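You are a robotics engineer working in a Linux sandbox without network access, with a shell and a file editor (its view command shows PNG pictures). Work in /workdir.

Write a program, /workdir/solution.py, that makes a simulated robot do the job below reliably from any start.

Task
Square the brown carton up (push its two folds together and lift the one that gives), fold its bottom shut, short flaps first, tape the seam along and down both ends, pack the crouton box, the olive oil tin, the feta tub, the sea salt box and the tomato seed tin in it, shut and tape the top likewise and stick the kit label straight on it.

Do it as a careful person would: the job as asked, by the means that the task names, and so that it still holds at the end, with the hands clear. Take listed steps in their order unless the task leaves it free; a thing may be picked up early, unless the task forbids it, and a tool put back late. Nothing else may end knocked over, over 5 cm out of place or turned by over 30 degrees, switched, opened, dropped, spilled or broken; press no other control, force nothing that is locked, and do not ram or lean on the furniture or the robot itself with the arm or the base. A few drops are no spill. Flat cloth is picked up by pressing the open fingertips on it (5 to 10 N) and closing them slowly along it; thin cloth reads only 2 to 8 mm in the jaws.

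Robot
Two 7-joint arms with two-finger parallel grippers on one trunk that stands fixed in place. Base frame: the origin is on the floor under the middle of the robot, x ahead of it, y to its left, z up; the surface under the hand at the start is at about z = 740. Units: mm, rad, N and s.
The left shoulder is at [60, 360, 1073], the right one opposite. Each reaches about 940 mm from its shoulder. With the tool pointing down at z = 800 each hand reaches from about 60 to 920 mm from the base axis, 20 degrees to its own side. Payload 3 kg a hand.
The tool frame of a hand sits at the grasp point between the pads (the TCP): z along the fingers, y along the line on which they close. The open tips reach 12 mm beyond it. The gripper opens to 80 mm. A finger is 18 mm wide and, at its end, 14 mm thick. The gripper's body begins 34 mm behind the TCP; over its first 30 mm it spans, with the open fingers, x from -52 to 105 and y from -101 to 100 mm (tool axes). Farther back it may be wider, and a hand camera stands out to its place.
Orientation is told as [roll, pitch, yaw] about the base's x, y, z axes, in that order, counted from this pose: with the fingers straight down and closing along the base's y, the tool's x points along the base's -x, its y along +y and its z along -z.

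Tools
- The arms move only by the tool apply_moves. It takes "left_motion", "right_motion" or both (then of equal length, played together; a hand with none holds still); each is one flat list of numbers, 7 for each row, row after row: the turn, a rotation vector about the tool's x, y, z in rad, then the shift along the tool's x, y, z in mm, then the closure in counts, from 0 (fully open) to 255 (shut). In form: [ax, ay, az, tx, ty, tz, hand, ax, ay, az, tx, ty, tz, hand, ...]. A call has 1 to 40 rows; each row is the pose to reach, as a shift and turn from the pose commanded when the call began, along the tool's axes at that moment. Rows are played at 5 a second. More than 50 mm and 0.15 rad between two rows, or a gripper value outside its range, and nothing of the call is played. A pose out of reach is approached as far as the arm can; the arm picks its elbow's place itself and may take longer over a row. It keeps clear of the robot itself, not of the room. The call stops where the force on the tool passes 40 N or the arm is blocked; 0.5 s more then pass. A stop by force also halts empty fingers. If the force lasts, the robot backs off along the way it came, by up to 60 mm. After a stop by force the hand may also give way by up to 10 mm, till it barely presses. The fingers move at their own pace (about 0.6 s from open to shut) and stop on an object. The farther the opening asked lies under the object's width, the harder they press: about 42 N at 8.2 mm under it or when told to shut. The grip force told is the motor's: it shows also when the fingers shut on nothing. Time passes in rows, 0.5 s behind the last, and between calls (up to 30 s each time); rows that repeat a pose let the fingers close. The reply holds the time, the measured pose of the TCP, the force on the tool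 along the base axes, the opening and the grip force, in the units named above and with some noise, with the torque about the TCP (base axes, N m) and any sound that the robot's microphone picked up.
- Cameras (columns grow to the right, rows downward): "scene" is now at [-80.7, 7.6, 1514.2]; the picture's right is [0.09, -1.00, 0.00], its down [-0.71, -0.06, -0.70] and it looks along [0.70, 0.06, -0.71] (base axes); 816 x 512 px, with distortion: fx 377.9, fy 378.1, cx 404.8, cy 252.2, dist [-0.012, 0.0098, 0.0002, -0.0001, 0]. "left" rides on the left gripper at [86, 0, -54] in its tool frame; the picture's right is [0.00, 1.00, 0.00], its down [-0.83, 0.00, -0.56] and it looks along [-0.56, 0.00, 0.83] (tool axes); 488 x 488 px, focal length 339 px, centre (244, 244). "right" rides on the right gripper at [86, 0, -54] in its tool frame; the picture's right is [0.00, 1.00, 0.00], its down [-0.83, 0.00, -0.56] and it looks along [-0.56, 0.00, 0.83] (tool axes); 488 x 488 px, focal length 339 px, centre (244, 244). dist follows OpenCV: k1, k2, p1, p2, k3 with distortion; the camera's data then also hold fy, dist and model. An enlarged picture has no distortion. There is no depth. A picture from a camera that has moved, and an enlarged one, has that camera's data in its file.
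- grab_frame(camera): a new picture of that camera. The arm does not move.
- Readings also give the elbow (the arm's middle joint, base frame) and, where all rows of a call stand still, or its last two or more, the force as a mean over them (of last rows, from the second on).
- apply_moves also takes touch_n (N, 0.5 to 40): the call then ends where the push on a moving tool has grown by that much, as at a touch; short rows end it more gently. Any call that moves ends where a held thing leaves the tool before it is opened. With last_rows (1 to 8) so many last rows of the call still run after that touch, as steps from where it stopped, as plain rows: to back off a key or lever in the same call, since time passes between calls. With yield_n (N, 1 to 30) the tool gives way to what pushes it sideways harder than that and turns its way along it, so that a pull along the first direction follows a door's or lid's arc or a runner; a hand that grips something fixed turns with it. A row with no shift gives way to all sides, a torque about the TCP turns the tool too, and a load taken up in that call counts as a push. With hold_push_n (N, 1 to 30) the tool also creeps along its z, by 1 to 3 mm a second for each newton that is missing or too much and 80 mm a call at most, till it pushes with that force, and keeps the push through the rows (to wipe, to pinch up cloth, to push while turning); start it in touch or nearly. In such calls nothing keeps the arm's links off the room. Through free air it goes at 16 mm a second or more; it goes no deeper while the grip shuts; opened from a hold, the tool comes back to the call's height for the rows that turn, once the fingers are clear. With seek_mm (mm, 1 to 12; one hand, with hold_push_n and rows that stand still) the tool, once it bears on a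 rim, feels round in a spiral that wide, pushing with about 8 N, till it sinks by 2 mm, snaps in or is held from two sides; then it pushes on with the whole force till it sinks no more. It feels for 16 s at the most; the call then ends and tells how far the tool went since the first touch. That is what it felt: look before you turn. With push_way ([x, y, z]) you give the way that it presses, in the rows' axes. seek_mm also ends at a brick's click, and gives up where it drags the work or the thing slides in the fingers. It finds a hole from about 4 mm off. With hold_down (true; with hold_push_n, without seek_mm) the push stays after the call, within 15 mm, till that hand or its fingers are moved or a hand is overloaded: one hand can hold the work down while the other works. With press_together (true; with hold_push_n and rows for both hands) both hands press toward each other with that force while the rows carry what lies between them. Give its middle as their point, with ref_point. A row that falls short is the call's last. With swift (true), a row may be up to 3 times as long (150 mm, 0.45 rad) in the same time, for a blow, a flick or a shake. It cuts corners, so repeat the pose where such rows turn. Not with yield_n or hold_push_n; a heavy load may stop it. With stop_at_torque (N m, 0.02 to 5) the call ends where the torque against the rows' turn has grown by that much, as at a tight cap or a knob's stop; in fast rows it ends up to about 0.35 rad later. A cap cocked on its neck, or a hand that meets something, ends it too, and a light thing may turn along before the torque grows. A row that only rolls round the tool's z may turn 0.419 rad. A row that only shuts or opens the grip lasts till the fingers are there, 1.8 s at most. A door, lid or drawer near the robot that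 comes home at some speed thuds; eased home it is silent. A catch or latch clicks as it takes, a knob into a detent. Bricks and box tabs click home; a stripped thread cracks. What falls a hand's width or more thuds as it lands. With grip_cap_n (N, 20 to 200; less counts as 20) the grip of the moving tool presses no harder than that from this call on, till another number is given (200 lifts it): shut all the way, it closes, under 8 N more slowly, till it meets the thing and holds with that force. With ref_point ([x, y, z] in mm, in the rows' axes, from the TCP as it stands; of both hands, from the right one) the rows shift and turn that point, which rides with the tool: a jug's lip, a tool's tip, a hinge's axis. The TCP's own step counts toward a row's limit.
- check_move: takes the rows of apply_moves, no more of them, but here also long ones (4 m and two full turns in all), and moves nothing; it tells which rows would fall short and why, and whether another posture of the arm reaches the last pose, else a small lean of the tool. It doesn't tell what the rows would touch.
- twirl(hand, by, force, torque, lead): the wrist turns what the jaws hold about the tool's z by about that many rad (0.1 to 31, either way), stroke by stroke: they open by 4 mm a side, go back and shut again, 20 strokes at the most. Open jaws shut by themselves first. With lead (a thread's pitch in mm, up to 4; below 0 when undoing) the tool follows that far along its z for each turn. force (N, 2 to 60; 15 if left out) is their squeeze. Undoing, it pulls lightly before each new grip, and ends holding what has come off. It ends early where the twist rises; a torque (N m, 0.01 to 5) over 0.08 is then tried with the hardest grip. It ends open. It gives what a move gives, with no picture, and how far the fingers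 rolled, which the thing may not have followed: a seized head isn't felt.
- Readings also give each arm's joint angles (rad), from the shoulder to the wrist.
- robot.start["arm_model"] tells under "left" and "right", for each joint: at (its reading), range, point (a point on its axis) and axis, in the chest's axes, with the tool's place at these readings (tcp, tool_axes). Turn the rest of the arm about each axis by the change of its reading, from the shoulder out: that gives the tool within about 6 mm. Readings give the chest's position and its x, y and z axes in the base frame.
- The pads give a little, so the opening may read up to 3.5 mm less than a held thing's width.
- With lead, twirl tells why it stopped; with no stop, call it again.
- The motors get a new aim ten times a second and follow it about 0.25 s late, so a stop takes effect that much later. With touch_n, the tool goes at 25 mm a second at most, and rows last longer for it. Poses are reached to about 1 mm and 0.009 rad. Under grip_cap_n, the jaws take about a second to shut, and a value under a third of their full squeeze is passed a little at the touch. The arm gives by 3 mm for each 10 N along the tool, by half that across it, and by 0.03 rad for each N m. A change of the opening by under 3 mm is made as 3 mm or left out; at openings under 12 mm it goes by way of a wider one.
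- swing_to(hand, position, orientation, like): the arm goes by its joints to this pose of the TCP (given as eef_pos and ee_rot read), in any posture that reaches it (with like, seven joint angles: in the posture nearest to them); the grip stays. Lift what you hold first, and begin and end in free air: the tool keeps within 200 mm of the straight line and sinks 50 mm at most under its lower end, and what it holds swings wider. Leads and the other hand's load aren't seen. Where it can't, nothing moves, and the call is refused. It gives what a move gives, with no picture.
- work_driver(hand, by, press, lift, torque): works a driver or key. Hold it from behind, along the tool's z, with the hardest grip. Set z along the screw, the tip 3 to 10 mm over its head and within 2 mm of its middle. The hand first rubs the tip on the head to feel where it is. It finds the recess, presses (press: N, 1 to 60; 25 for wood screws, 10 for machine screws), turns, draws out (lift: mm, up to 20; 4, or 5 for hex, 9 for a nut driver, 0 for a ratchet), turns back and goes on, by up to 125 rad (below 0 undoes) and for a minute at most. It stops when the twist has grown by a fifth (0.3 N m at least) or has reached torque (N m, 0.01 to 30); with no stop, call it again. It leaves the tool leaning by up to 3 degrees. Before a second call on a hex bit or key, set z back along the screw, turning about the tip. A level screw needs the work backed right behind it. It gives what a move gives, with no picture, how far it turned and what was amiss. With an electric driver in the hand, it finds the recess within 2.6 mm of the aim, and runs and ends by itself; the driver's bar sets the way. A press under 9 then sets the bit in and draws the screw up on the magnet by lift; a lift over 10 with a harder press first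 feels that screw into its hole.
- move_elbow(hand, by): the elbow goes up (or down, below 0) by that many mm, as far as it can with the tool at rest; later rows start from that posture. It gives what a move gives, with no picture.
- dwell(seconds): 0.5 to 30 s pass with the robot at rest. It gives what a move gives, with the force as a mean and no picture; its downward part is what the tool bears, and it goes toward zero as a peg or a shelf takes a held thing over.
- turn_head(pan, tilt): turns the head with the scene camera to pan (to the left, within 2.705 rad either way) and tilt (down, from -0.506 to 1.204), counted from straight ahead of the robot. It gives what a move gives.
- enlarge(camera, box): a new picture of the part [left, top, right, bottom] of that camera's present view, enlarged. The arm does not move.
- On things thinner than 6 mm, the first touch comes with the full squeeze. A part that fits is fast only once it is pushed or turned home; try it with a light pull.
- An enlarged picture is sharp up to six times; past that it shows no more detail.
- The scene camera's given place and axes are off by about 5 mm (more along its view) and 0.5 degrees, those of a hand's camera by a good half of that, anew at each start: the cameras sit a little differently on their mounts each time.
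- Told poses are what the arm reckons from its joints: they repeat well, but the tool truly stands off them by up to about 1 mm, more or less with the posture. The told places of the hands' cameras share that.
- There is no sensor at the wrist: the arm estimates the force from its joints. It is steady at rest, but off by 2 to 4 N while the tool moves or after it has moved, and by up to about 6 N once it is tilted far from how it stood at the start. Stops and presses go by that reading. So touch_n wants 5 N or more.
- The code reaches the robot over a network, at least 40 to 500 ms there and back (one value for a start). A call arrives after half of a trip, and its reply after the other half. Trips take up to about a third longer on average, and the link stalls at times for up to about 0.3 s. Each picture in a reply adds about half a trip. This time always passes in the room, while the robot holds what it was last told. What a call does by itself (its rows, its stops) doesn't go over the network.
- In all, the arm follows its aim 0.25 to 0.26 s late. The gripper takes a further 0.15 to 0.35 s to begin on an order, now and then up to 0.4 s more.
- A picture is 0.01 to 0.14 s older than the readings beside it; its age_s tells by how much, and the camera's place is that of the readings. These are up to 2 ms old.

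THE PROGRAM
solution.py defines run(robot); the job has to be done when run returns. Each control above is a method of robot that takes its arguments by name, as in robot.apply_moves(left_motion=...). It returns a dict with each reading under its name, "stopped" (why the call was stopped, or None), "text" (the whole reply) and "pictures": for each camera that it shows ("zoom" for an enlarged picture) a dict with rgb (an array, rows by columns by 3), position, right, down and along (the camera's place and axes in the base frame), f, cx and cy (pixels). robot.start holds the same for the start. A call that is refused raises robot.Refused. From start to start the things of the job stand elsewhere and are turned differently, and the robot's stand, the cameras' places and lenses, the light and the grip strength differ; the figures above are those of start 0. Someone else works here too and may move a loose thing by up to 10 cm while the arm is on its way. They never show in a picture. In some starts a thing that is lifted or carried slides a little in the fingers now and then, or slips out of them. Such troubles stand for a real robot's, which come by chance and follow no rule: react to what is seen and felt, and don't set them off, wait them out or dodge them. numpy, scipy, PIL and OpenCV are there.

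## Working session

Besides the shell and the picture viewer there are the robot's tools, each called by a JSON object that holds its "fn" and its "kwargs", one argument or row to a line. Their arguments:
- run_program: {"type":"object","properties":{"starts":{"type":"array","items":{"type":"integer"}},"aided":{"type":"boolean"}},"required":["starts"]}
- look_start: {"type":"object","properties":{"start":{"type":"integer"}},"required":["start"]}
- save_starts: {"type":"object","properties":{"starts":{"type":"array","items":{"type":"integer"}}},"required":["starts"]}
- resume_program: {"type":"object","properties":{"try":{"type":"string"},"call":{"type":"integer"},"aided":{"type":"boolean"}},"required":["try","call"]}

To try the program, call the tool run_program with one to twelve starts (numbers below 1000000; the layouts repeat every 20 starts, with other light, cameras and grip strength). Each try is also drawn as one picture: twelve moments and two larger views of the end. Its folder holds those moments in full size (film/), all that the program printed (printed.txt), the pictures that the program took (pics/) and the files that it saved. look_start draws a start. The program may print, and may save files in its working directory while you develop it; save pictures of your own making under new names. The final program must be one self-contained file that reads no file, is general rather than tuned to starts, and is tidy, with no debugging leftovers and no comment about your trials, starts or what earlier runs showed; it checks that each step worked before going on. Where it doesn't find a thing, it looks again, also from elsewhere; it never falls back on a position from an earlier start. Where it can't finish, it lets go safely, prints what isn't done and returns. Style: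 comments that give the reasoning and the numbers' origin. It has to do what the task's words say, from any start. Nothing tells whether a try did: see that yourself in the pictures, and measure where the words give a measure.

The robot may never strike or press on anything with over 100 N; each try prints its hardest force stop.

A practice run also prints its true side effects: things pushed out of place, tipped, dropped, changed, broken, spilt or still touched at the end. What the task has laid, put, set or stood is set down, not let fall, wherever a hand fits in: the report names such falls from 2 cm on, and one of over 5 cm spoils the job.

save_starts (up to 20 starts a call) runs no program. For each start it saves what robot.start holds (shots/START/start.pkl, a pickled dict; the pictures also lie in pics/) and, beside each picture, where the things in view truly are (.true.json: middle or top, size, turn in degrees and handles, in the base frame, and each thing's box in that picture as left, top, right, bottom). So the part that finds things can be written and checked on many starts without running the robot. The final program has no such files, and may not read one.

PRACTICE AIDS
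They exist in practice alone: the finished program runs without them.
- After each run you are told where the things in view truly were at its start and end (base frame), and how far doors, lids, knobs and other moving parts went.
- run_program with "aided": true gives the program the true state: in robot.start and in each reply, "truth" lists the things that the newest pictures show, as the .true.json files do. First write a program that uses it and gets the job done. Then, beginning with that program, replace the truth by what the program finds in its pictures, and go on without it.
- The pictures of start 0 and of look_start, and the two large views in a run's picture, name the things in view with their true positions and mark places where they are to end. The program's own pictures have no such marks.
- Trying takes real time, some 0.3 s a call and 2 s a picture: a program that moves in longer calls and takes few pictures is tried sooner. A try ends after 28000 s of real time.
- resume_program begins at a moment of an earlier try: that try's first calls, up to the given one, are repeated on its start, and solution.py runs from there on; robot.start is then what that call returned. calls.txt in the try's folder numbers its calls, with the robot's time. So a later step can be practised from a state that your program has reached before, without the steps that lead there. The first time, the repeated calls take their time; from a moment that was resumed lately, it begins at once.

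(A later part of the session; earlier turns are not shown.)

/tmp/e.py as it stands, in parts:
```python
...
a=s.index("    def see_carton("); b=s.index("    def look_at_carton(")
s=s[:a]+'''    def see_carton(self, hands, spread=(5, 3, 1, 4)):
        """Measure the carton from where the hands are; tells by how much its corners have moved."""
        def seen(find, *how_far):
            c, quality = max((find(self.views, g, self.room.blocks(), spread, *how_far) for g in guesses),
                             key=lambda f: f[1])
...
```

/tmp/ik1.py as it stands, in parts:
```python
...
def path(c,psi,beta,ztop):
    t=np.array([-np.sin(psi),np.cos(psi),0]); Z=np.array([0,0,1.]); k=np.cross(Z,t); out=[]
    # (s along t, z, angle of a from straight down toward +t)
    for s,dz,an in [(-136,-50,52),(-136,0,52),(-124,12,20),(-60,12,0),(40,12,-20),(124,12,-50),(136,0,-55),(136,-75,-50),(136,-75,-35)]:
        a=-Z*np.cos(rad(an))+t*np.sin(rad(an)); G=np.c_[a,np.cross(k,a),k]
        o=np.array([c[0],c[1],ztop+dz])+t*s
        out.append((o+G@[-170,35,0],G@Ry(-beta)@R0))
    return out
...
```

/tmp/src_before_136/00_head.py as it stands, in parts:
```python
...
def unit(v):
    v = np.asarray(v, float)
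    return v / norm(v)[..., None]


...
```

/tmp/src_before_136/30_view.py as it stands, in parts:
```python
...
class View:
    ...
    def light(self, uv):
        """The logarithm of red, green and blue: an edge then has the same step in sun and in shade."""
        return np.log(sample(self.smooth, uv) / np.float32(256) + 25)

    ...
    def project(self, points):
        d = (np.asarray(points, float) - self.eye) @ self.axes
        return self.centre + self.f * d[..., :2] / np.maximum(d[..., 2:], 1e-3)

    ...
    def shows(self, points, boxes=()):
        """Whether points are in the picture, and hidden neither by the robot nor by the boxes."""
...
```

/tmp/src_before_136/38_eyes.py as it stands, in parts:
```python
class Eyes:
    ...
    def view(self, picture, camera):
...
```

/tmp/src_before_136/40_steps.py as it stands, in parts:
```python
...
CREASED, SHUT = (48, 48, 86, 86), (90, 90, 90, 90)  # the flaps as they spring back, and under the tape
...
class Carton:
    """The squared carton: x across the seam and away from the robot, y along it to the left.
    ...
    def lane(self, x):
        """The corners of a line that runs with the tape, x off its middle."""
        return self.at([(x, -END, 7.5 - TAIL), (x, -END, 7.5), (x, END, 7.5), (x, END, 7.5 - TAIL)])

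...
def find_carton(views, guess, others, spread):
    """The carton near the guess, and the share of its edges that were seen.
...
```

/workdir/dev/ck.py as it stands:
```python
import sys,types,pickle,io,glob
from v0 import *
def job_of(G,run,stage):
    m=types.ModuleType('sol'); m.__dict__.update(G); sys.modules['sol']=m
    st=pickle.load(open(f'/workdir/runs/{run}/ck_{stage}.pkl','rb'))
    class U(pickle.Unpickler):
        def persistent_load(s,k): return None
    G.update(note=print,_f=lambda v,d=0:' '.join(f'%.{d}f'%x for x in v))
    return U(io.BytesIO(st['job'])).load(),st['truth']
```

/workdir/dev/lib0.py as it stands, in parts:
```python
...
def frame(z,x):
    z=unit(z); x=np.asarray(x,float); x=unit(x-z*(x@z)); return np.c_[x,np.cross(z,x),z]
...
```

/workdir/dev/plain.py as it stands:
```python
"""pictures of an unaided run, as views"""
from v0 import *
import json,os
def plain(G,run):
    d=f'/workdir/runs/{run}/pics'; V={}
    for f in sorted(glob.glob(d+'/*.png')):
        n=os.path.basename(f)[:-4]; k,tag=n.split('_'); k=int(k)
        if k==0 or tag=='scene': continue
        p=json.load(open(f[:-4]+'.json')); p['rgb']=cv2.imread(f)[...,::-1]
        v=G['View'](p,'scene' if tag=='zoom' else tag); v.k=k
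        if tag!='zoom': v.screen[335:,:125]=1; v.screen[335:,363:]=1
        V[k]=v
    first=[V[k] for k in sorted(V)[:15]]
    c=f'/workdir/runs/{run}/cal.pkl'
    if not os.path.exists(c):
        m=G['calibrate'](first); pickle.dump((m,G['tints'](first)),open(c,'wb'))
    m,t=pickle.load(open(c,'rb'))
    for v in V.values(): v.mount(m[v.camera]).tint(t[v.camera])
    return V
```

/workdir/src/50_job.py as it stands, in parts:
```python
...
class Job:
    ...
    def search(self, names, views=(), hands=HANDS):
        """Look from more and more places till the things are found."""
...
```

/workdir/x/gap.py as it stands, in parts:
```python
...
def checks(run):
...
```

View /tmp/a.png

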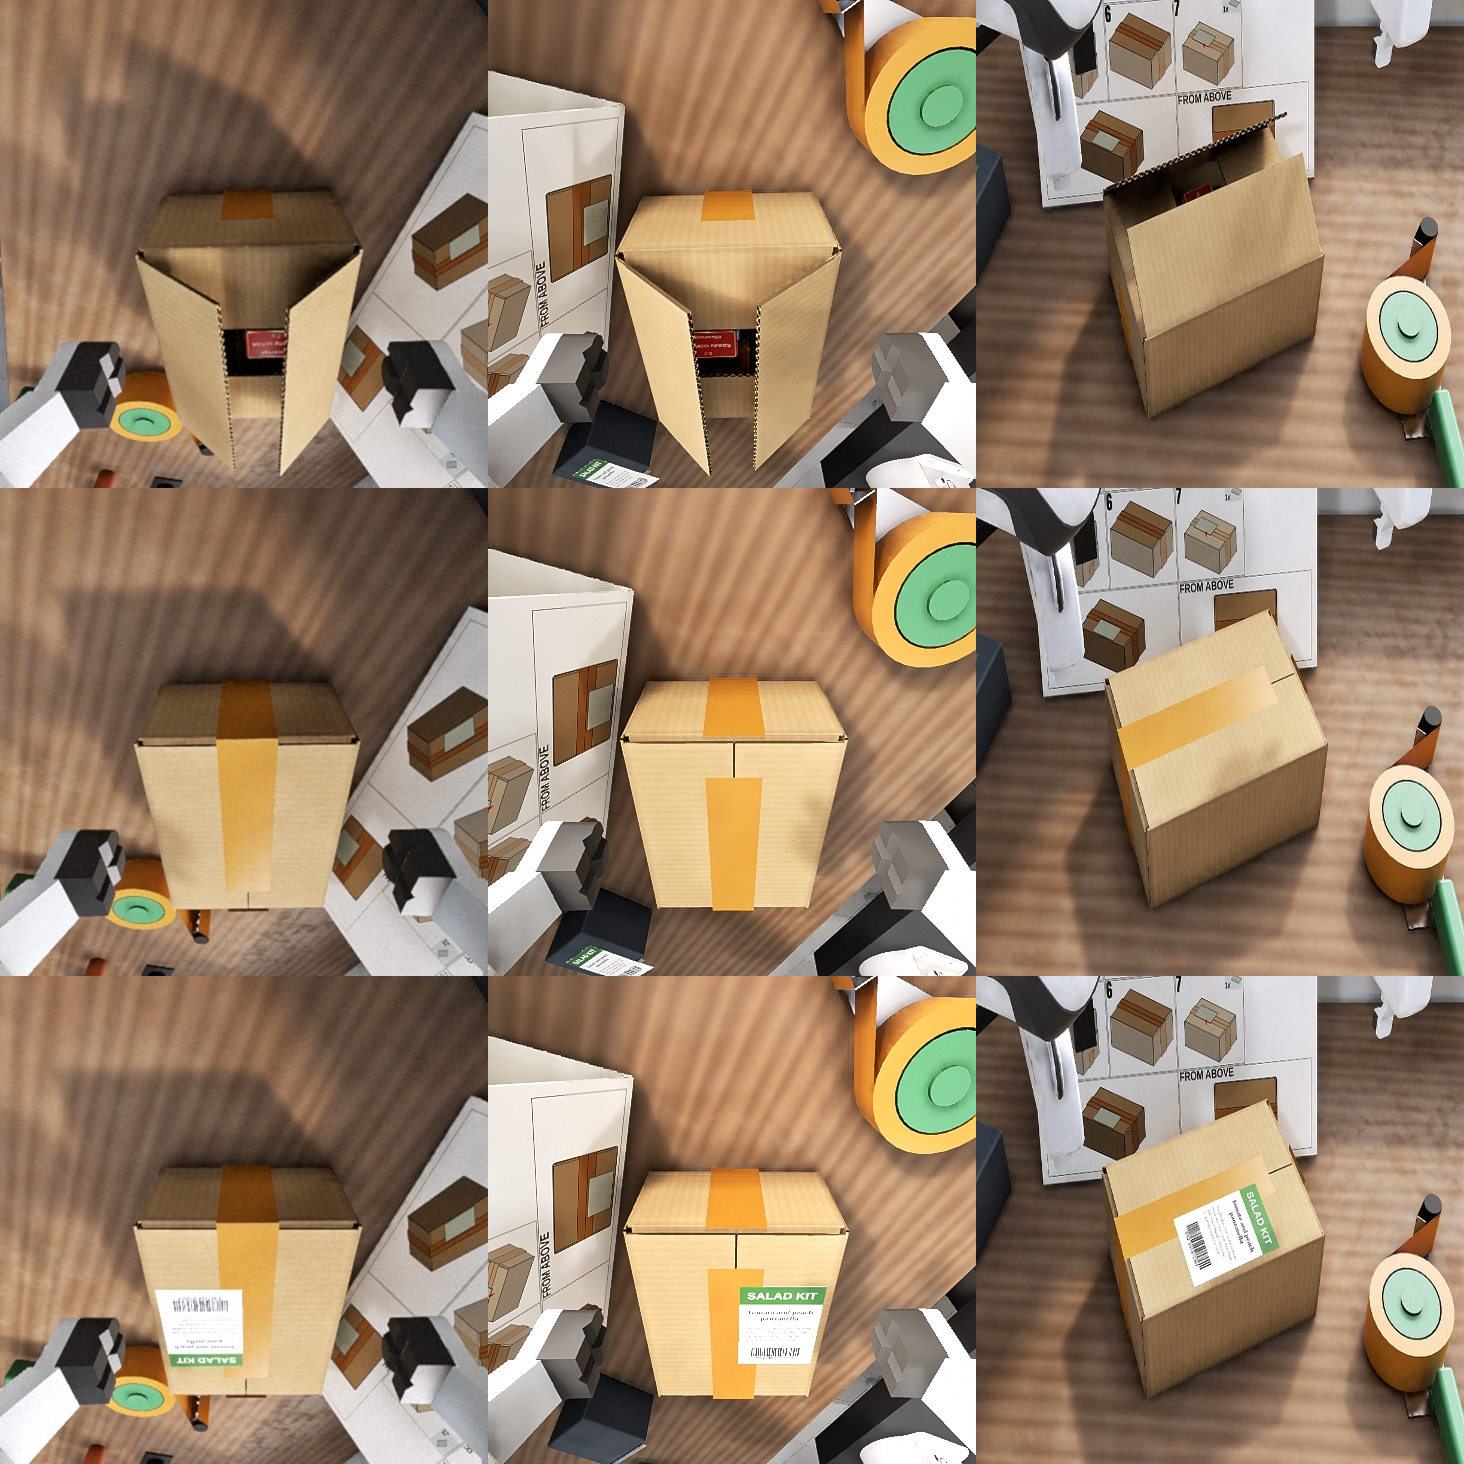

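```bash
cd /workdir && cat > x/gap2.py <<'EOF'
import sys
sys.path.insert(0,'x')
from gap import *
def profile(views,c,n=(14,48,14)):
    def blue(view, points):
        r, _, b = np.moveaxis(view.light(view.project(points)), -1, 0)
        return b - r
    out=[]
    for leg, normal in enumerate(np.array([-Y, Z, Y]) @ c.frame.T):
        lines = np.array([np.linspace(*c.lane(x)[leg:leg + 2], n[leg]+1) for x in (-38, -14, 14, 38)])
        step = np.zeros(lines.shape[1])
        for v in views:
            if unit(v.eye - lines[0, 0]) @ normal > 0.15:
                b = blue(v, lines)
                step = np.maximum(step, (b[::3].max(0) - b[1:3].max(0)) * v.shows(lines).all(0))
        out.append(step)
    return out
res={}
for run in sys.argv[1:]:
    run=os.path.basename(run)
    try:
        V=plain(G,run); down,up=checks(run)
    except Exception as e:
        print(run,'err',e); continue
    for tag,items in (('bot',down[-1:]),('top',up[-2:-1])):
        for ks,xy,yaw,bu in items:
            vs=[V[k] for k in ks]
            c,q=find_carton(vs,Carton(xy,yaw,bu,0,SHUT,True),[],(7,4,1,4))
            p=profile(vs,c); res[run,tag]=p
            print(run[-3:],tag,'%.2f'%q,' '.join(''.join('#' if x>0.4 else '+' if x>0.25 else '.' for x in s) for s in p),flush=True)
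EOF
(./py x/gap2.py runs/100_start* runs/104_start* > /tmp/g1.txt &  ./py x/gap2.py runs/113_start* runs/121_start* > /tmp/g2.txt; wait); cat /tmp/g1.txt /tmp/g2.txt
```

```text
100 bot 0.54 ##############+ +###############################################+ +##############
100 top 0.54 ############### ################################################+ +##############
101 bot 0.57 ############### ################################################# +##############
101 top 0.57 ##############+ +###############################################+ +##############
102 bot 0.56 ############### ################################################# +##############
102 top 0.56 ############### ################################################+ +##############
103 bot 0.56 ############### ################################################+ +##############
103 top 0.56 ############### ################################################# ###############
104 bot 0.60 ##############. .################################################ .+#############
104 top 0.59 ##############+ +###############################################+ ++#############
105 bot 0.58 ############### ################################################# .##############
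105 top 0.57 ##############+ +###############################################+ +##############
106 bot 0.56 ##############. +###############################################. .##############
106 top 0.54 #############.+ +################################################ #+#############
107 bot 0.57 ##############+ +################################################ +##############
107 top 0.56 ############### ################################################+ +##############
108 bot 0.53 ##############+ +###############################################+ +##############
108 top 0.55 ############### ################################################# .##############
109 bot 0.52 ##############+ ################################################# ###############
109 top 0.54 ############### ################################################# +##############
110 bot 0.58 ##############+ ################################################# ###############
110 top 0.58 ############### ################################################# ###############
111 bot 0.43 ............... ++............................+.................. ...............
112 bot 0.41 ............... ................................................. ...............
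113 bot 0.57 ############### ################################################# ###############
113 top 0.58 ############### ################################################+ +##############
114 bot 0.56 ############### ################################################# +##############
114 top 0.55 ############### ################################################+ +##############
115 bot 0.52 ##############+ +###############################################+ +##############
115 top 0.55 ############### ################################################+ +##############
116 bot 0.57 ############### ################################################# +##############
116 top 0.57 ############### ################################################# ###############
117 bot 0.56 ############### ################################################+ +##############
117 top 0.56 ############### ################################################+ +##############
118 bot 0.54 ############### ################################################+ +##############
118 top 0.57 ##############+ ################################################+ +##############
119 bot 0.56 ##############+ +################################################ #+#############
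119 top 0.55 ############### ################################################+ ++#############
120 bot 0.53 ############### ################################################+ +##############
120 top 0.56 ############### ################################################+ +##############
121 bot 0.57 ############### ################################################# ###############
121 top 0.57 ############### ################################################# ###############
122 bot 0.57 ############### ################################################# +##############
122 top 0.60 ##############+ +################################################ .##############
123 bot 0.56 ############### ################################################# .##############
123 top 0.57 ##############+ +###############################################+ +##############
124 bot 0.54 ##############+ +################################################ ++#############
124 top 0.32 ##+............ ................................................. ............+##
125 bot 0.60 ############### ################################################# .+#############
125 top 0.59 ############### ################################################# ###############
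126 bot 0.54 ##############+ +################################################ ###############
126 top 0.55 ############### ################################################# +##############
127 bot 0.53 ##############+ +###############################################+ +##############
127 top 0.58 ############### ################################################+ +##############
128 bot 0.42 ............... #+..................++++#........................ ...............
129 bot 0.52 ##############+ ++##############################################+ +##############
129 top 0.54 ##############+ ++##############################################+ +##############
200 bot 0.55 ##############+ ################################################# ###############
200 top 0.58 ############### ################################################# +##############
201 bot 0.55 ############### ################################################+ ++#############
201 top 0.54 ##############. .+......+#######################################+ ++#############
202 bot 0.54 ############### ################################################+ +##############
202 top 0.56 ############### ################################################+ +##############
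203 bot 0.55 ##############+ +###############################################+ +##############
203 top 0.55 ##############+ +###############################################+ +##############
204 bot 0.55 ##############. .###############################################+ ..#############
204 top 0.56 ############### ################################################+ +##############
205 bot 0.60 ############### ################################################# .##############
205 top 0.58 ##############+ +###############################################+ +##############
206 bot 0.56 ############### ################################################+ ++#############
206 top 0.57 ##############+ +###############################################+ ++#############
207 bot 0.57 ############### ################################################+ ++#############
207 top 0.58 ############### ################################################# ###############
208 bot 0.57 ############### ################################################# ###############
208 top 0.58 ##############+ +################################################ +##############
209 bot 0.54 ##############+ +###############################################+ +##############
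209 top 0.30 ###............ ................................................. ............+##
```

```bash
cd /workdir && python - <<'EOF'
import glob,re,numpy as np
rows=[]
for f in sorted(glob.glob('runs/*/log.txt')):
    r=int(f.split('/')[1].split('_')[0])
    if r<85: continue
    L=open(f).read().split('\n')
    for i,l in enumerate(L):
        if re.search(r'\bcorner\b',l) and i+2<len(L) and re.search(r'\btop\b',L[i+1]):
            rows.append((f.split('/')[1],L[i-1],l,L[i+1],L[i+2]))
print(len(rows))
for r in rows[-6:]: print(*r,sep='\n   ')
import pickle; pickle.dump(rows,open('/tmp/rows.pk','wb'))
EOF
```

```text
20
112_start9
   675 move<lay_tape<attempt<tape<tape<attempt t1078.1 l:538 90 859 F -1 -1 19 o64 r:633 -119 1034 F 1 -1 3 o22 heard: rip, rip
   # corner -105.0 9.5 F -0 -1 3 T 0.3 0.3 0.3 | -1 -0 19 3 False
   # top -105.0 9.5 F -0 -1 3 T 0.3 0.3 0.3 | -1 -0 19 3 False
   676 move<lay_tape<attempt<tape<tape<attempt t1080.5 l:538 90 859 F -2 -0 19 o64 r:596 -44 1034 F 1 -3 3 o22 heard: rip, rip
118_start131
   190 move<lay_tape<attempt<tape<attempt t330.1 l:499 52 943 F 0 1 20 o64 r:598 -154 1112 F -0 -0 2 o22 heard: rip, rip
   # corner -105.0 9.5 F -1 0 2 T -0.1 -0.4 -0.0 | 1 1 20 3 False
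   # top -105.0 9.5 F -1 0 2 T -0.1 -0.4 -0.0 | 1 1 20 3 False
   191 move<lay_tape<attempt<tape<attempt t332.5 l:499 53 943 F 0 1 21 o64 r:559 -79 1112 F -0 -0 1 o22 heard: rip, rip
118_start131
   578 move<lay_tape<attempt<tape<attempt t952.6 l:501 30 858 F 1 1 21 o64 r:594 -177 1029 F -1 -1 1 o22 heard: rip, rip
   # corner -105.0 9.5 F -1 -1 1 T 0.0 -0.3 0.0 | 1 0 21 3 False
   # top -105.0 9.5 F -1 -1 1 T 0.0 -0.3 0.0 | 1 0 21 3 False
   579 move<lay_tape<attempt<tape<attempt t955.0 l:501 30 858 F 1 1 21 o64 r:556 -100 1029 F -2 -0 -2 o22 heard: rip, rip
118_start134
   188 move<lay_tape<attempt<tape<attempt t349.5 l:538 51 943 F -0 0 20 o64 r:636 -156 1112 F 2 -0 0 o22 heard: rip, rip
   # corner -105.0 9.5 F 2 -1 0 T 0.4 -0.2 0.1 | -0 0 20 3 False
   # top -105.0 9.5 F 2 -1 0 T 0.4 -0.2 0.1 | -0 0 20 3 False
   189 move<lay_tape<attempt<tape<attempt t352.1 l:538 51 943 F 0 0 20 o64 r:597 -81 1112 F 3 0 0 o22 heard: rip, rip
118_start136
   192 move<lay_tape<attempt<tape<attempt t363.4 l:562 55 943 F 1 -2 17 o64 r:647 -157 1112 F -2 -1 3 o22 heard: rip, rip
   # corner -105.0 9.5 F -2 -0 3 T 0.5 -0.0 -0.1 | 0 -2 17 3 False
   # top -105.0 9.5 F -2 -0 3 T 0.5 -0.0 -0.1 | 0 -2 17 3 False
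   193 move<lay_tape<attempt<tape<attempt t366.1 l:562 55 943 F 1 -1 17 o64 r:613 -79 1112 F -2 0 5 o22 heard: rip, rip
118_start139
   168 move<lay_tape<attempt<tape<attempt t293.6 l:558 112 943 F 3 1 20 o64 r:656 -95 1112 F -1 -2 2 o22 heard: rip, rip
   # corner -105.0 9.5 F -2 -1 2 T 0.3 -0.2 -0.1 | 3 -1 20 3 False
   # top -105.0 9.5 F -2 -1 2 T 0.3 -0.2 -0.1 | 3 -1 20 3 False
   169 move<lay_tape<attempt<tape<attempt t296.0 l:558 112 943 F 3 0 20 o64 r:618 -19 1112 F 1 -1 2 o22 heard: rip, rip
```

```bash
cd /workdir && python - <<'EOF'
import glob,re,numpy as np
out=[]
for f in sorted(glob.glob('runs/*/log.txt')):
    r=int(f.split('/')[1].split('_')[0])
    if r<90: continue
    L=[l.strip() for l in open(f).read().split('\n') if l.strip().startswith('# ')]
    for i,l in enumerate(L):
        if l.startswith('# corner') and i+2<len(L) and L[i+1].startswith('# top') and L[i+2].startswith('# end'):
            def p(s):
                t=s.split(); return [float(t[2]),float(t[3])]+[float(x) for x in t[5:8]]+[int(t[-2])]
            w=p(L[i-1]); a=p(l); b=p(L[i+1]); e=p(L[i+2])
            out.append([r,int(f.split('/')[1].split('start')[1]),w[0],w[3],w[4],a[4],b[1],b[4],e[4],a[5]-w[5],b[5]-a[5],e[5]-b[5]])
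A=np.array(out); print(len(A)); np.set_printoptions(linewidth=200,suppress=True)
print('run start wall Fy Fz | cornerFz top topFz endFz rips')
print(A[np.argsort(-A[:,6])][:25]); print(A[np.argsort(-A[:,6])][-15:])
print(np.percentile(A[:,6],[0,5,25,50,75,95,100]), np.percentile(A[:,2],[0,5,25,50,75,95,100]))
print(np.percentile(A[:,7]-A[:,5],[0,5,25,50,75,95,100]))
m=A[:,6]<9.4
print('stiffness N/mm',np.percentile((A[m,7]-A[m,5])/(9.5-A[m,6]),[5,25,50,75,95]))
EOF
```

```text
82
run start wall Fy Fz | cornerFz top topFz endFz rips
[[  99.    24.  -127.    -7.    -3.     5.     9.5    5.     4.     2.     0.     4. ]
 [  99.    24.  -127.    -6.    -4.     3.     9.5    3.     3.     2.     0.     4. ]
 [  99.    42.  -125.    -7.    -5.     2.     9.5    2.     2.     1.     0.     4. ]
 [  99.    51.  -127.    -4.    -4.     2.     9.5    2.     3.     2.     0.     4. ]
 [  99.    50.  -127.   -10.    -3.     3.     9.5    3.     4.     2.     0.     4. ]
 [ 108.    11.  -127.    -7.    -3.     3.     9.5    3.     2.     2.     0.     4. ]
 [ 108.    11.  -127.    -7.    -4.     3.     9.5    3.     4.     2.     0.     4. ]
 [  99.    73.  -127.    -5.    -4.     3.     9.5    3.     4.     2.     0.     5. ]
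 [ 112.     9.  -129.    -8.    -4.     3.     9.5    3.     4.     2.     0.     4. ]
 [ 112.     9.  -127.    -8.    -4.     2.     9.5    2.     3.     2.     0.     4. ]
 [ 118.   131.  -129.    -5.    -5.     1.     9.5    1.     2.     2.     0.     4. ]
 [ 111.     6.  -127.    -3.    -4.     4.     9.5    4.     2.     2.     0.     4. ]
 [ 111.    17.  -127.    -6.    -5.     0.     9.5    0.     2.     2.     0.     4. ]
 [ 111.     4.  -127.    -7.    -4.     6.     9.5    6.     6.     2.     0.     4. ]
 [ 111.     6.  -125.    -3.    -5.     3.     9.5    3.    -2.     1.     0.     0. ]
 [ 110.    13.  -127.    -8.    -6.     1.     9.5    1.     3.     2.     0.     4. ]
 [ 118.   134.  -125.    -5.    -6.     0.     9.5    0.    -2.     2.     0.     4. ]
 [ 118.   131.  -127.    -5.    -5.     2.     9.5    2.     2.     2.     0.     4. ]
 [ 118.   139.  -127.    -7.    -5.     2.     9.5    2.     2.     2.     0.     4. ]
 [ 118.   136.  -125.    -4.    -5.     3.     9.5    3.     6.     2.     0.     4. ]
 [ 118.   138.  -129.    -5.    -7.    -4.     9.    -0.     0.     2.     0.     4. ]
 [ 118.   132.  -127.    -2.    -8.    -2.     8.9    1.     1.     2.     0.     5. ]
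 [ 110.    13.  -127.    -6.    -5.    -1.     8.7    3.     2.     2.     0.     4. ]
 [ 105.   111.  -127.    -7.    -4.    -2.     8.7    2.     2.     2.     0.     4. ]
 [ 107.     5.  -127.    -7.    -5.    -2.     8.6    2.     2.     2.     0.     4. ]]
[[ 112.    14.  -129.    -8.    -4.    -1.     7.1    5.     3.     2.     0.     4. ]
 [  99.    49.  -129.    -8.    -3.    -4.     6.9    5.     6.     1.     1.     4. ]
 [  99.    54.  -127.    -4.    -6.    -7.     6.9   -0.     0.     2.     0.     4. ]
 [ 112.     7.  -129.    -2.    -4.    -4.     6.8    3.     2.     1.     1.     4. ]
 [  99.    46.  -127.    -9.    -7.    -7.     6.7    1.     0.     1.     1.     4. ]
 [  99.    46.  -129.    -9.    -6.    -7.     6.7    0.     2.     1.     1.     4. ]
 [ 118.   133.  -125.    -4.    -3.    -3.     6.7    7.     8.     2.     0.     4. ]
 [ 109.     1.  -127.    -8.    -4.    -3.     6.7    4.     1.     1.     1.     4. ]
 [ 118.   130.  -129.    -5.    -6.    -6.     6.6    3.    -1.     1.     1.     4. ]
 [ 108.     2.  -127.     0.    -5.    -5.     6.6    2.    -0.     1.     1.     4. ]
 [ 122.   201.  -129.    -1.    -9.    -7.     6.5    0.     1.     1.     1.     4. ]
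 [ 109.    11.  -127.    -8.    -4.    -4.     6.5    4.     2.     2.     0.     4. ]
 [  99.    49.  -129.    -7.    -4.    -4.     6.5    2.     2.     2.     0.     4. ]
 [  99.    50.  -129.   -11.    -4.    -5.     6.2    3.     1.     2.     0.     4. ]
 [  99.    47.  -129.    -7.    -3.    -4.     3.9    5.     6.     2.     0.     4. ]]
[3.9   6.505 7.4   8.35  8.975 9.5   9.5  ] [-129. -129. -129. -127. -127. -125. -125.]
[ 0.  0.  3.  4.  6.  8. 10.]
stiffness N/mm [2.30769231 2.59661836 3.         3.76623377 4.97727273]
```

```bash
cd /workdir && sed -n 585,668p runs/121_start201/calls.txt | awk '{printf "%s %s %s | ", $1,$2,$4} NR%4==0{print ""}'; echo; grep -n "" runs/122_start201/log.txt | sed -n '/tape_top/,$p' | grep -E "lay_tape|#" | cut -c1-150 | head -50
```

```text
585 915.8 apply_moves | 586 917.6 apply_moves | 587 919.0 apply_moves | 588 919.9 apply_moves | 
589 920.9 apply_moves | 590 922.2 apply_moves | 591 923.6 apply_moves | 592 924.5 apply_moves | 
593 925.5 apply_moves | 594 926.5 apply_moves | 595 927.8 apply_moves | 596 929.2 apply_moves | 
597 930.1 apply_moves | 598 931.1 apply_moves | 599 932.4 apply_moves | 600 933.6 apply_moves | 
601 935.4 apply_moves | 602 937.9 apply_moves | 603 940.4 swing_to | 604 942.9 swing_to | 
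605 945.2 apply_moves | 606 949.5 apply_moves | 607 951.4 swing_to | 608 953.1 swing_to | 
609 955.0 swing_to | 610 956.1 apply_moves | 611 957.5 apply_moves | 612 959.5 apply_moves | 
613 960.8 apply_moves | 614 962.6 apply_moves | 615 965.0 apply_moves | 616 967.6 swing_to | 
617 969.3 apply_moves | 618 971.3 swing_to | 619 973.2 swing_to | 620 975.2 swing_to | 
621 976.6 apply_moves | 622 976.7 grab_frame | 623 976.8 grab_frame | 624 976.8 enlarge | 
625 978.8 swing_to | 626 981.1 swing_to | 627 982.8 apply_moves | 628 984.5 swing_to | 
629 986.4 swing_to | 630 988.2 swing_to | 631 989.6 apply_moves | 632 989.7 grab_frame | 
633 991.6 apply_moves | 634 995.1 apply_moves | 635 996.3 apply_moves | 636 997.6 apply_moves | 
637 1002.8 apply_moves | 638 1004.1 apply_moves | 639 1004.2 grab_frame | 640 1004.3 enlarge | 
641 1006.1 swing_to | 642 1008.1 swing_to | 643 1009.1 apply_moves | 644 1009.1 grab_frame | 
645 1009.2 enlarge | 646 1011.0 apply_moves | 647 1015.1 apply_moves | 648 1016.8 apply_moves | 
649 1018.7 swing_to | 650 1020.6 swing_to | 651 1022.1 apply_moves | 652 1023.6 apply_moves | 
653 1025.0 apply_moves | 654 1026.0 apply_moves | 655 1026.9 apply_moves | 656 1027.9 apply_moves | 
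657 1028.8 apply_moves | 658 1030.4 apply_moves | 659 1033.0 apply_moves | 660 1034.3 apply_moves | 
661 1035.5 apply_moves | 662 1037.6 swing_to | 663 1039.8 swing_to | 664 1041.2 apply_moves | 
665 1043.4 apply_moves | 666 1044.8 apply_moves | 667 1045.7 apply_moves | 668 1046.7 apply_moves | 

604:##### tape_top
605:# gun 467 -286 769 0 0 5 true [467.0, -286.0, 769.0] 6.0 0
606:531 swing<travel<go<grasp_gun<take_gun<lay_tape<attempt<tape<attempt t838.8 l:504 158 1004 F 0 1 1 o80 r:659 -239 975 F -1 2 -2 o80
607:532 swing<travel<go<grasp_gun<take_gun<lay_tape<attempt<tape<attempt t840.5 l:504 158 1004 F 0 1 0 o80 r:576 -243 940 F -1 0 -3 o80
608:533 swing<travel<go<grasp_gun<take_gun<lay_tape<attempt<tape<attempt t842.2 l:504 158 1003 F 1 0 1 o80 r:405 -308 898 F -3 2 -2 o80
609:534 move<travel<go<grasp_gun<take_gun<lay_tape<attempt<tape<attempt t843.2 l:505 158 1003 F 1 0 0 o80 r:405 -310 897 F -2 2 -4 o46
610:535 hand<look<gun_is_there<grasp_gun<take_gun<lay_tape<attempt<tape<attempt 
611:536 move<grasp_gun<take_gun<lay_tape<attempt<tape<attempt t845.3 l:505 158 1003 F 0 0 -0 o80 r:424 -309 801 F -2 2 -3 o46
612:537 move<grasp_gun<take_gun<lay_tape<attempt<tape<attempt t847.2 l:505 158 1003 F -0 0 -0 o80 r:436 -308 774 F -2 1 -2 o46
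613:538 move<jaws<grasp_gun<take_gun<lay_tape<attempt<tape<attempt t849.2 l:505 158 1003 F 0 0 -0 o80 r:436 -308 774 F -3 1 -2 o22
614:539 move<nudge<grasp_gun<take_gun<lay_tape<attempt<tape<attempt t850.6 l:505 158 1003 F -1 1 -0 o80 r:436 -307 804 F -3 3 -9 o22 [tape INr 28 -18 
615:540 move<nudge<grasp_gun<take_gun<lay_tape<attempt<tape<attempt t852.4 l:505 158 1003 F 0 0 -0 o80 r:434 -308 882 F -1 -1 -8 o22
616:541 swing<travel<go<come_to_carton<lay_tape<attempt<tape<attempt t854.5 l:505 158 1003 F 0 -1 1 o80 r:524 -282 903 F -3 2 -8 o22
617:542 swing<travel<go<come_to_carton<lay_tape<attempt<tape<attempt t855.9 l:505 158 1003 F 0 0 1 o80 r:607 -236 976 F -4 3 -6 o22
618:543 swing<travel<go<come_to_carton<lay_tape<attempt<tape<attempt t857.6 l:505 158 1003 F 1 0 1 o80 r:612 -180 975 F -2 2 -7 o22
619:544 swing<travel<go<come_to_carton<lay_tape<attempt<tape<attempt t859.4 l:505 158 1003 F 0 0 0 o80 r:651 -224 1099 F -2 3 -6 o22
620:545 move<travel<go<come_to_carton<lay_tape<attempt<tape<attempt t860.4 l:505 158 1003 F 0 0 0 o80 r:651 -223 1098 F -2 2 -7 o22
621:546 swing<travel<go<come_to_carton<lay_tape<attempt<tape<attempt t862.2 l:513 74 993 F -1 -1 -1 o80 r:651 -223 1098 F -2 2 -7 o22
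622:547 swing<travel<go<come_to_carton<lay_tape<attempt<tape<attempt t864.1 l:544 56 981 F -0 -1 0 o80 r:651 -223 1098 F -2 1 -7 o22
623:548 move<travel<go<come_to_carton<lay_tape<attempt<tape<attempt t865.1 l:544 57 980 F -0 -1 -0 o64 r:651 -223 1098 F -2 1 -7 o22
624:549 hand<see_carton<come_to_carton<lay_tape<attempt<tape<attempt 
625:550 hand<see_carton<come_to_carton<lay_tape<attempt<tape<attempt 
626:551 scene<see_carton<come_to_carton<lay_tape<attempt<tape<attempt 
627:# carton 574 -15 22.1 -0.0 50 47 88 102 False q0.56 TRUE C 651 18 792 y-68 t90 bbf=90 btf=51 bw=90 fbf=90 ftf=46 lbf=90 ltf=87 lw=90 rbf=90 rtf=87
628:# gun grip 0.5 0.5 -0.4 q0.59
629:# gun off -0.1 0.1 0.8 | handle -1.4 -0.4 0.9 True
630:552 move<lay_tape<attempt<tape<attempt t867.0 l:544 56 920 F -0 -1 0 o64 r:651 -223 1098 F -2 1 -6 o22
631:553 move<lay_tape<attempt<tape<attempt t869.5 l:544 56 864 F 2 -1 8 o64 r:651 -223 1098 F -2 1 -6 o22
632:554 move<press<lay_tape<attempt<tape<attempt t870.5 l:545 56 861 F 2 -1 10 o64 r:651 -223 1098 F -2 1 -6 o22
633:555 move<press<lay_tape<attempt<tape<attempt t871.4 l:544 56 859 F 1 -1 14 o64 r:651 -223 1098 F -2 2 -6 o22
634:556 move<press<lay_tape<attempt<tape<attempt t872.4 l:546 56 859 F 0 0 18 o64 r:650 -223 1098 F -2 1 -6 o22
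635:# held -174.5 79.8 F -1 2 -6 T -0.0 -0.3 -0.3 | 0 -0 18 0 True
636:557 move<lay_tape<attempt<tape<attempt t874.5 l:546 56 859 F 0 -0 18 o64 r:648 -218 973 F -2 2 -7 o22
637:558 move<lay_tape<attempt<tape<attempt t875.9 l:546 56 859 F 1 -1 18 o64 r:638 -194 974 F -3 1 -6 o22
638:559 move<lay_tape<attempt<tape<attempt t877.7 l:546 56 859 F 1 -1 18 o64 r:634 -184 974 F -1 -1 -8 o22 heard: rip
639:560 move<lay_tape<attempt<tape<attempt t878.6 l:546 56 859 F 1 -1 18 o64 r:634 -182 974 F -1 -2 -9 o22
640:# wall -129.0 -45.0 F -2 -1 -9 T -0.9 -0.6 -0.5 | 0 -1 18 1 False
641:561 move<lay_tape<attempt<tape<attempt t882.4 l:546 56 859 F 1 -1 18 o64 r:624 -158 1029 F -2 2 -7 o22 heard: rip
642:# corner -105.0 9.5 F -1 2 -7 T -0.1 -0.3 -0.2 | 0 -1 18 2 False
643:562 move<press<lay_tape<attempt<tape<attempt t883.3 l:546 56 859 F 1 -1 18 o64 r:624 -158 1028 F -2 1 -3 o22
644:563 move<press<lay_tape<attempt<tape<attempt t884.3 l:546 56 859 F 1 -1 18 o64 r:624 -159 1028 F -2 1 0 o22 heard: rip
645:# top -105.0 6.5 F -1 1 0 T 0.1 -0.5 -0.2 | 0 -1 18 3 False
646:564 move<lay_tape<attempt<tape<attempt t886.7 l:546 56 859 F 1 -1 18 o64 r:592 -78 1027 F -4 2 2 o22 heard: rip, rip
647:565 move<nudge<lay_tape<attempt<tape<attempt t887.8 l:544 56 864 F -1 -1 -1 o64 r:593 -78 1027 F -4 2 3 o22
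648:566 move<ease<lay_tape<attempt<tape<attempt t889.6 l:503 158 974 F 0 -1 -0 o64 r:592 -79 1027 F -4 4 2 o22
649:567 swing<travel<go<stand_by<lay_tape<attempt<tape<attempt t891.1 l:512 251 1035 F 1 -2 -1 o64 r:593 -78 1027 F -4 3 3 o22
650:568 swing<travel<go<stand_by<lay_tape<attempt<tape<attempt t892.7 l:474 383 1068 F 0 -1 -0 o64 r:593 -78 1027 F -4 3 3 o22
651:569 swing<travel<go<stand_by<lay_tape<attempt<tape<attempt t894.5 l:380 540 1101 F 2 0 1 o64 r:593 -78 1027 F -4 4 2 o22
652:570 move<travel<go<stand_by<lay_tape<attempt<tape<attempt t895.9 l:380 540 1099 F 2 0 0 o80 r:593 -79 1027 F -4 4 2 o22
653:571 move<lay_tape<attempt<tape<attempt t899.1 l:380 540 1100 F 2 -0 1 o80 r:544 44 1027 F -4 2 1 o22 heard: rip, rip
```

```bash
cd /workdir && sed -n 525,590p runs/121_start201/calls.txt | awk '{printf "%s %s %s | ", $1,$2,$4} NR%5==0{print ""}'; echo; cat dev/harness.py | head -120
```

```text
525 820.9 enlarge | 526 823.0 swing_to | 527 824.7 swing_to | 528 826.5 swing_to | 529 827.4 apply_moves | 
530 827.5 grab_frame | 531 829.5 apply_moves | 532 831.4 apply_moves | 533 833.4 apply_moves | 534 834.8 apply_moves | 
535 836.5 apply_moves | 536 838.6 swing_to | 537 840.0 swing_to | 538 841.8 swing_to | 539 843.5 swing_to | 
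540 844.5 apply_moves | 541 846.2 swing_to | 542 847.8 swing_to | 543 849.5 swing_to | 544 850.5 apply_moves | 
545 850.5 grab_frame | 546 850.6 grab_frame | 547 850.6 enlarge | 548 852.3 apply_moves | 549 854.9 apply_moves | 
550 855.8 apply_moves | 551 856.8 apply_moves | 552 857.7 apply_moves | 553 859.9 apply_moves | 554 861.2 apply_moves | 
555 863.0 apply_moves | 556 864.0 apply_moves | 557 867.7 apply_moves | 558 868.7 apply_moves | 559 869.6 apply_moves | 
560 872.0 apply_moves | 561 873.1 apply_moves | 562 874.7 apply_moves | 563 876.7 swing_to | 564 878.5 swing_to | 
565 879.7 swing_to | 566 881.1 apply_moves | 567 884.3 apply_moves | 568 890.5 apply_moves | 569 892.4 swing_to | 
570 894.8 swing_to | 571 896.5 swing_to | 572 898.0 apply_moves | 573 899.4 apply_moves | 574 900.9 apply_moves | 
575 901.9 apply_moves | 576 902.8 apply_moves | 577 903.8 apply_moves | 578 904.7 apply_moves | 579 908.3 apply_moves | 
580 909.5 apply_moves | 581 910.8 apply_moves | 582 911.8 apply_moves | 583 912.7 apply_moves | 584 914.5 apply_moves | 
585 915.8 apply_moves | 586 917.6 apply_moves | 587 919.0 apply_moves | 588 919.9 apply_moves | 589 920.9 apply_moves | 
590 922.2 apply_moves | 
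# ======== dev harness ========
import pickle as _pk, zlib as _z, base64 as _b64, sys as _sys, types as _ty, io as _io, traceback as _tb, time as _tm
class _Proxy:
    def __init__(s, robot, calls):
        s._r, s.calls, s.start, s.Refused, s.truth, s.refused = robot, calls, robot.start, robot.Refused, {}, 0
        s.note(robot.start); s.log = open('log.txt', 'w')
    def note(s, r):
        T = r.get('truth') or []
        if isinstance(T, dict): T = T.get('things', T)
        s.new = {t['name']: t for t in T}; s.truth.update(s.new)
    was = {}
    def changes(s, r):
        out = ''
        for n, t in s.new.items():
            if n not in (*GOODS, 'brown carton', 'green tape gun', 'kit label'): continue
            p, where, a = np.array(t['centre']), 'at', np.array([t['yaw'], t['tilt']], float)
            for h in HANDS:
                if h + '_eef_pos' in r and r[h + '_finger_force'] > 5 and n != 'brown carton' and len(_J.arms.load[h]) and norm(p - r[h + '_eef_pos']) < (70 if n in ('green tape gun', 'kit label') else 40):
                    R = Rotation.from_euler('xyz', r[h + '_ee_rot']).as_matrix() @ DOWN
                    p, where = (p - r[h + '_eef_pos']) @ R, 'IN' + h[0]
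                    if n == 'green tape gun': p = np.r_[p, (np.array(t['handles'][0]) - r[h + '_eef_pos']) @ R]
            if where == 'at' and 'left_eef_pos' not in r and s.was.get(n, ('at',))[0] != 'at': continue
            o = s.was.get(n)
            if o is None or o[0] != where or norm(o[1] - p) > (3.5 if where == 'at' else 2.8) or (where == 'at' and np.abs(wrap(a - o[2])).max() > 2.5):
                out += f" [{n.split()[-2]} {where} {_f(p)} y{a[0]:.0f} t{a[1]:.0f}" + (f" d{norm(o[1] - p):.0f}" if o and o[0] == where else '') + ']'; s.was[n] = where, p, a
        return out
    def __getattr__(s, name):
        f = getattr(s._r, name)
        def g(**kw):
            try: r = f(**kw)
            except s.Refused as e:
                s.refused += 1; s.calls += REFUSED_COUNTS; print('refused', name, str(e)[:100], file=s.log); raise
            s.calls += 1; s.note(r)
            fr = _sys._getframe(1); chain = []
            while fr and fr.f_code.co_name != 'run': chain.append(fr.f_code.co_name); fr = fr.f_back
            t = f"{s.calls} {'<'.join(c for c in chain if c[0] != '<')} "
            if 'left_eef_pos' in r and name != 'grab_frame':
                t += f"t{r['time']} " + ' '.join(f"{h[0]}:{_f(r[h+'_eef_pos'])} F {_f(r[h+'_ft_force'])} o{r[h+'_opening']:.0f}" for h in HANDS)
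            t += ' '.join(' ' + l for l in r.get('text', '').split('\n') if l.startswith('heard') or 'fall short' in l) + (' STOP ' + r['stopped'][:110] if r.get('stopped') else '')
            print(t + s.changes(r), file=s.log, flush=True)
            return r
        return g
REFUSED_COUNTS = 0
MID = 0
def prepare(job): pass
def _f(v, d=0): return ' '.join(f'%.{d}f' % x for x in v)
def true_carton():
    T = _P.truth; t = T.get('brown carton')
    if not t: return ''
    a = {''.join(w[0] for w in n.split()[2:]): round(v['now']) for n, v in T.items() if 'now' in v and abs(v['now']) > 0.5}
    return f"TRUE C {_f(t['centre'])} y{t['yaw']:.0f} t{t['tilt']} " + ' '.join(f'{k}={v}' for k, v in sorted(a.items()))
def true_gun():
    t = _P.truth['green tape gun']; o, G = gun_at(_J.arms.pose('right'), _J.grip['right'])
    note('gun off', _f((np.array(t['centre']) - o) @ G - (-141.5, 49.5, 0), 1), '| handle', _f((np.array(t['handles'][0]) - o) @ G - (-234, 32.7, 0), 1), 'green tape gun' in _P.new)
def snap(name): pass
def note(*a):
    if not QUIET or str(a[0]).startswith('FAILED'): print(*a)
    print('#', *a, file=_P.log, flush=True)
QUIET = True
def film(name, P, r=200):
    c = _J.eyes.wide; u = c.project(np.array(P, float)); k = r * c.f / norm(np.array(P) - c.eye)
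    p = _P.enlarge(camera='scene', box=[int(v) for v in np.r_[np.clip(u - k * np.array([1.6, 1]), 0, c.size), np.clip(u + k * np.array([1.6, 1]), 0, c.size)]])
    cv2.imwrite(f'f{_P.calls:04d}_{name}.png', p['pictures']['zoom']['rgb'][..., ::-1])
_mod = _ty.ModuleType('sol'); _sys.modules['sol'] = _mod
for _n, _c in list(globals().items()):
    if isinstance(_c, type) and _c.__module__ == __name__: _c.__module__ = 'sol'; setattr(_mod, _n, _c)
class _Pickler(_pk.Pickler):
    def persistent_id(s, o):
        if isinstance(o, _Proxy): return 'robot'
        if isinstance(o, dict) and 'pictures' in o: return 'reading'
        if isinstance(o, np.ndarray) and o.size > 100000: return 'none'
class _Unpickler(_pk.Unpickler):
    def persistent_load(s, k): return {'robot': _P, 'reading': _P.start, 'none': None}[k]
_VIEWS = open('views.pk', 'wb'); _view = Eyes.view; _STAGE = ['']
def _saving(self, picture, camera):
    v = _view(self, picture, camera)
    _pk.dump(dict(rgb=cv2.imencode('.png', v.rgb[..., ::-1])[1], f=v.f, cx=v.centre[0], cy=v.centre[1], position=v.told[0], right=v.told[1][:, 0], down=v.told[1][:, 1], along=v.told[1][:, 2], tag=camera,
                       screen=cv2.imencode('.png', v.screen.astype(np.uint8))[1], call=_P.calls, stage=_STAGE[0], truth=dict(_P.truth), new=list(_P.new), poses={h: (*self.arms.pose(h), self.arms.opening(h)) for h in HANDS},
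                       carton=_J.carton and dict(_J.carton.__dict__)), _VIEWS); _VIEWS.flush()
    return v
Eyes.view = _saving
def run(robot):
    global _P, _J
    _t0 = _tm.time()
    st = _pk.loads(_z.decompress(_b64.b64decode(STATE))) if STATE else None
    _P = _Proxy(robot, st['calls'] if st else 0)
    _J = job = _Unpickler(_io.BytesIO(st['job'])).load() if st else Job(_P)
    names = 'survey square_up stand_square shut_bottom tape_bottom turn_upright stand_again pack shut_top tape_top stick_label'.split()
    if st: _P.truth = {**st['truth'], **_P.truth}; job.__dict__ = {**Job(_P).__dict__, **job.__dict__}
    if MID:
        _P.calls = MID; job.arms = job.eyes.arms = Arms(_P)
        job.arms.aim = {h: (*job.arms.pose(h), round(job.arms.opening(h))) for h in HANDS}
        prepare(job)
    try:
        for i, (stage, _) in enumerate(STAGES):
            if st and i < names.index(st['stage']): continue
            _STAGE[0] = names[i]
            f = _io.BytesIO(); _Pickler(f).dump(job)
            _pk.dump(dict(calls=_P.calls, stage=names[i], job=f.getvalue(), truth=_P.truth), open(f'ck_{names[i]}.pkl', 'wb'))
            if names[i] == UNTIL: break
            print('#####', names[i], file=_P.log, flush=True)
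            job.attempt(globals()[stage.__name__])
        else: print('ALL DONE')
    except Exception as e:
        note('FAILED in', _STAGE[0], 'call', _P.calls, repr(e)[:300], [f'{f.name}:{f.lineno}' for f in _tb.extract_tb(e.__traceback__)[1:]])
        try: film('fail', [550, -30, 850], 330)
        except Exception: pass
    finally:
        _pk.dump(dict(mounts=job.eyes.mounts, tints=job.eyes.tints), open('views.pkl', 'wb'))
        print('calls', _P.calls, 'refused', _P.refused, 't', job.arms.reading['time'], 'wall %.0f' % (_tm.time() - _t0))
```

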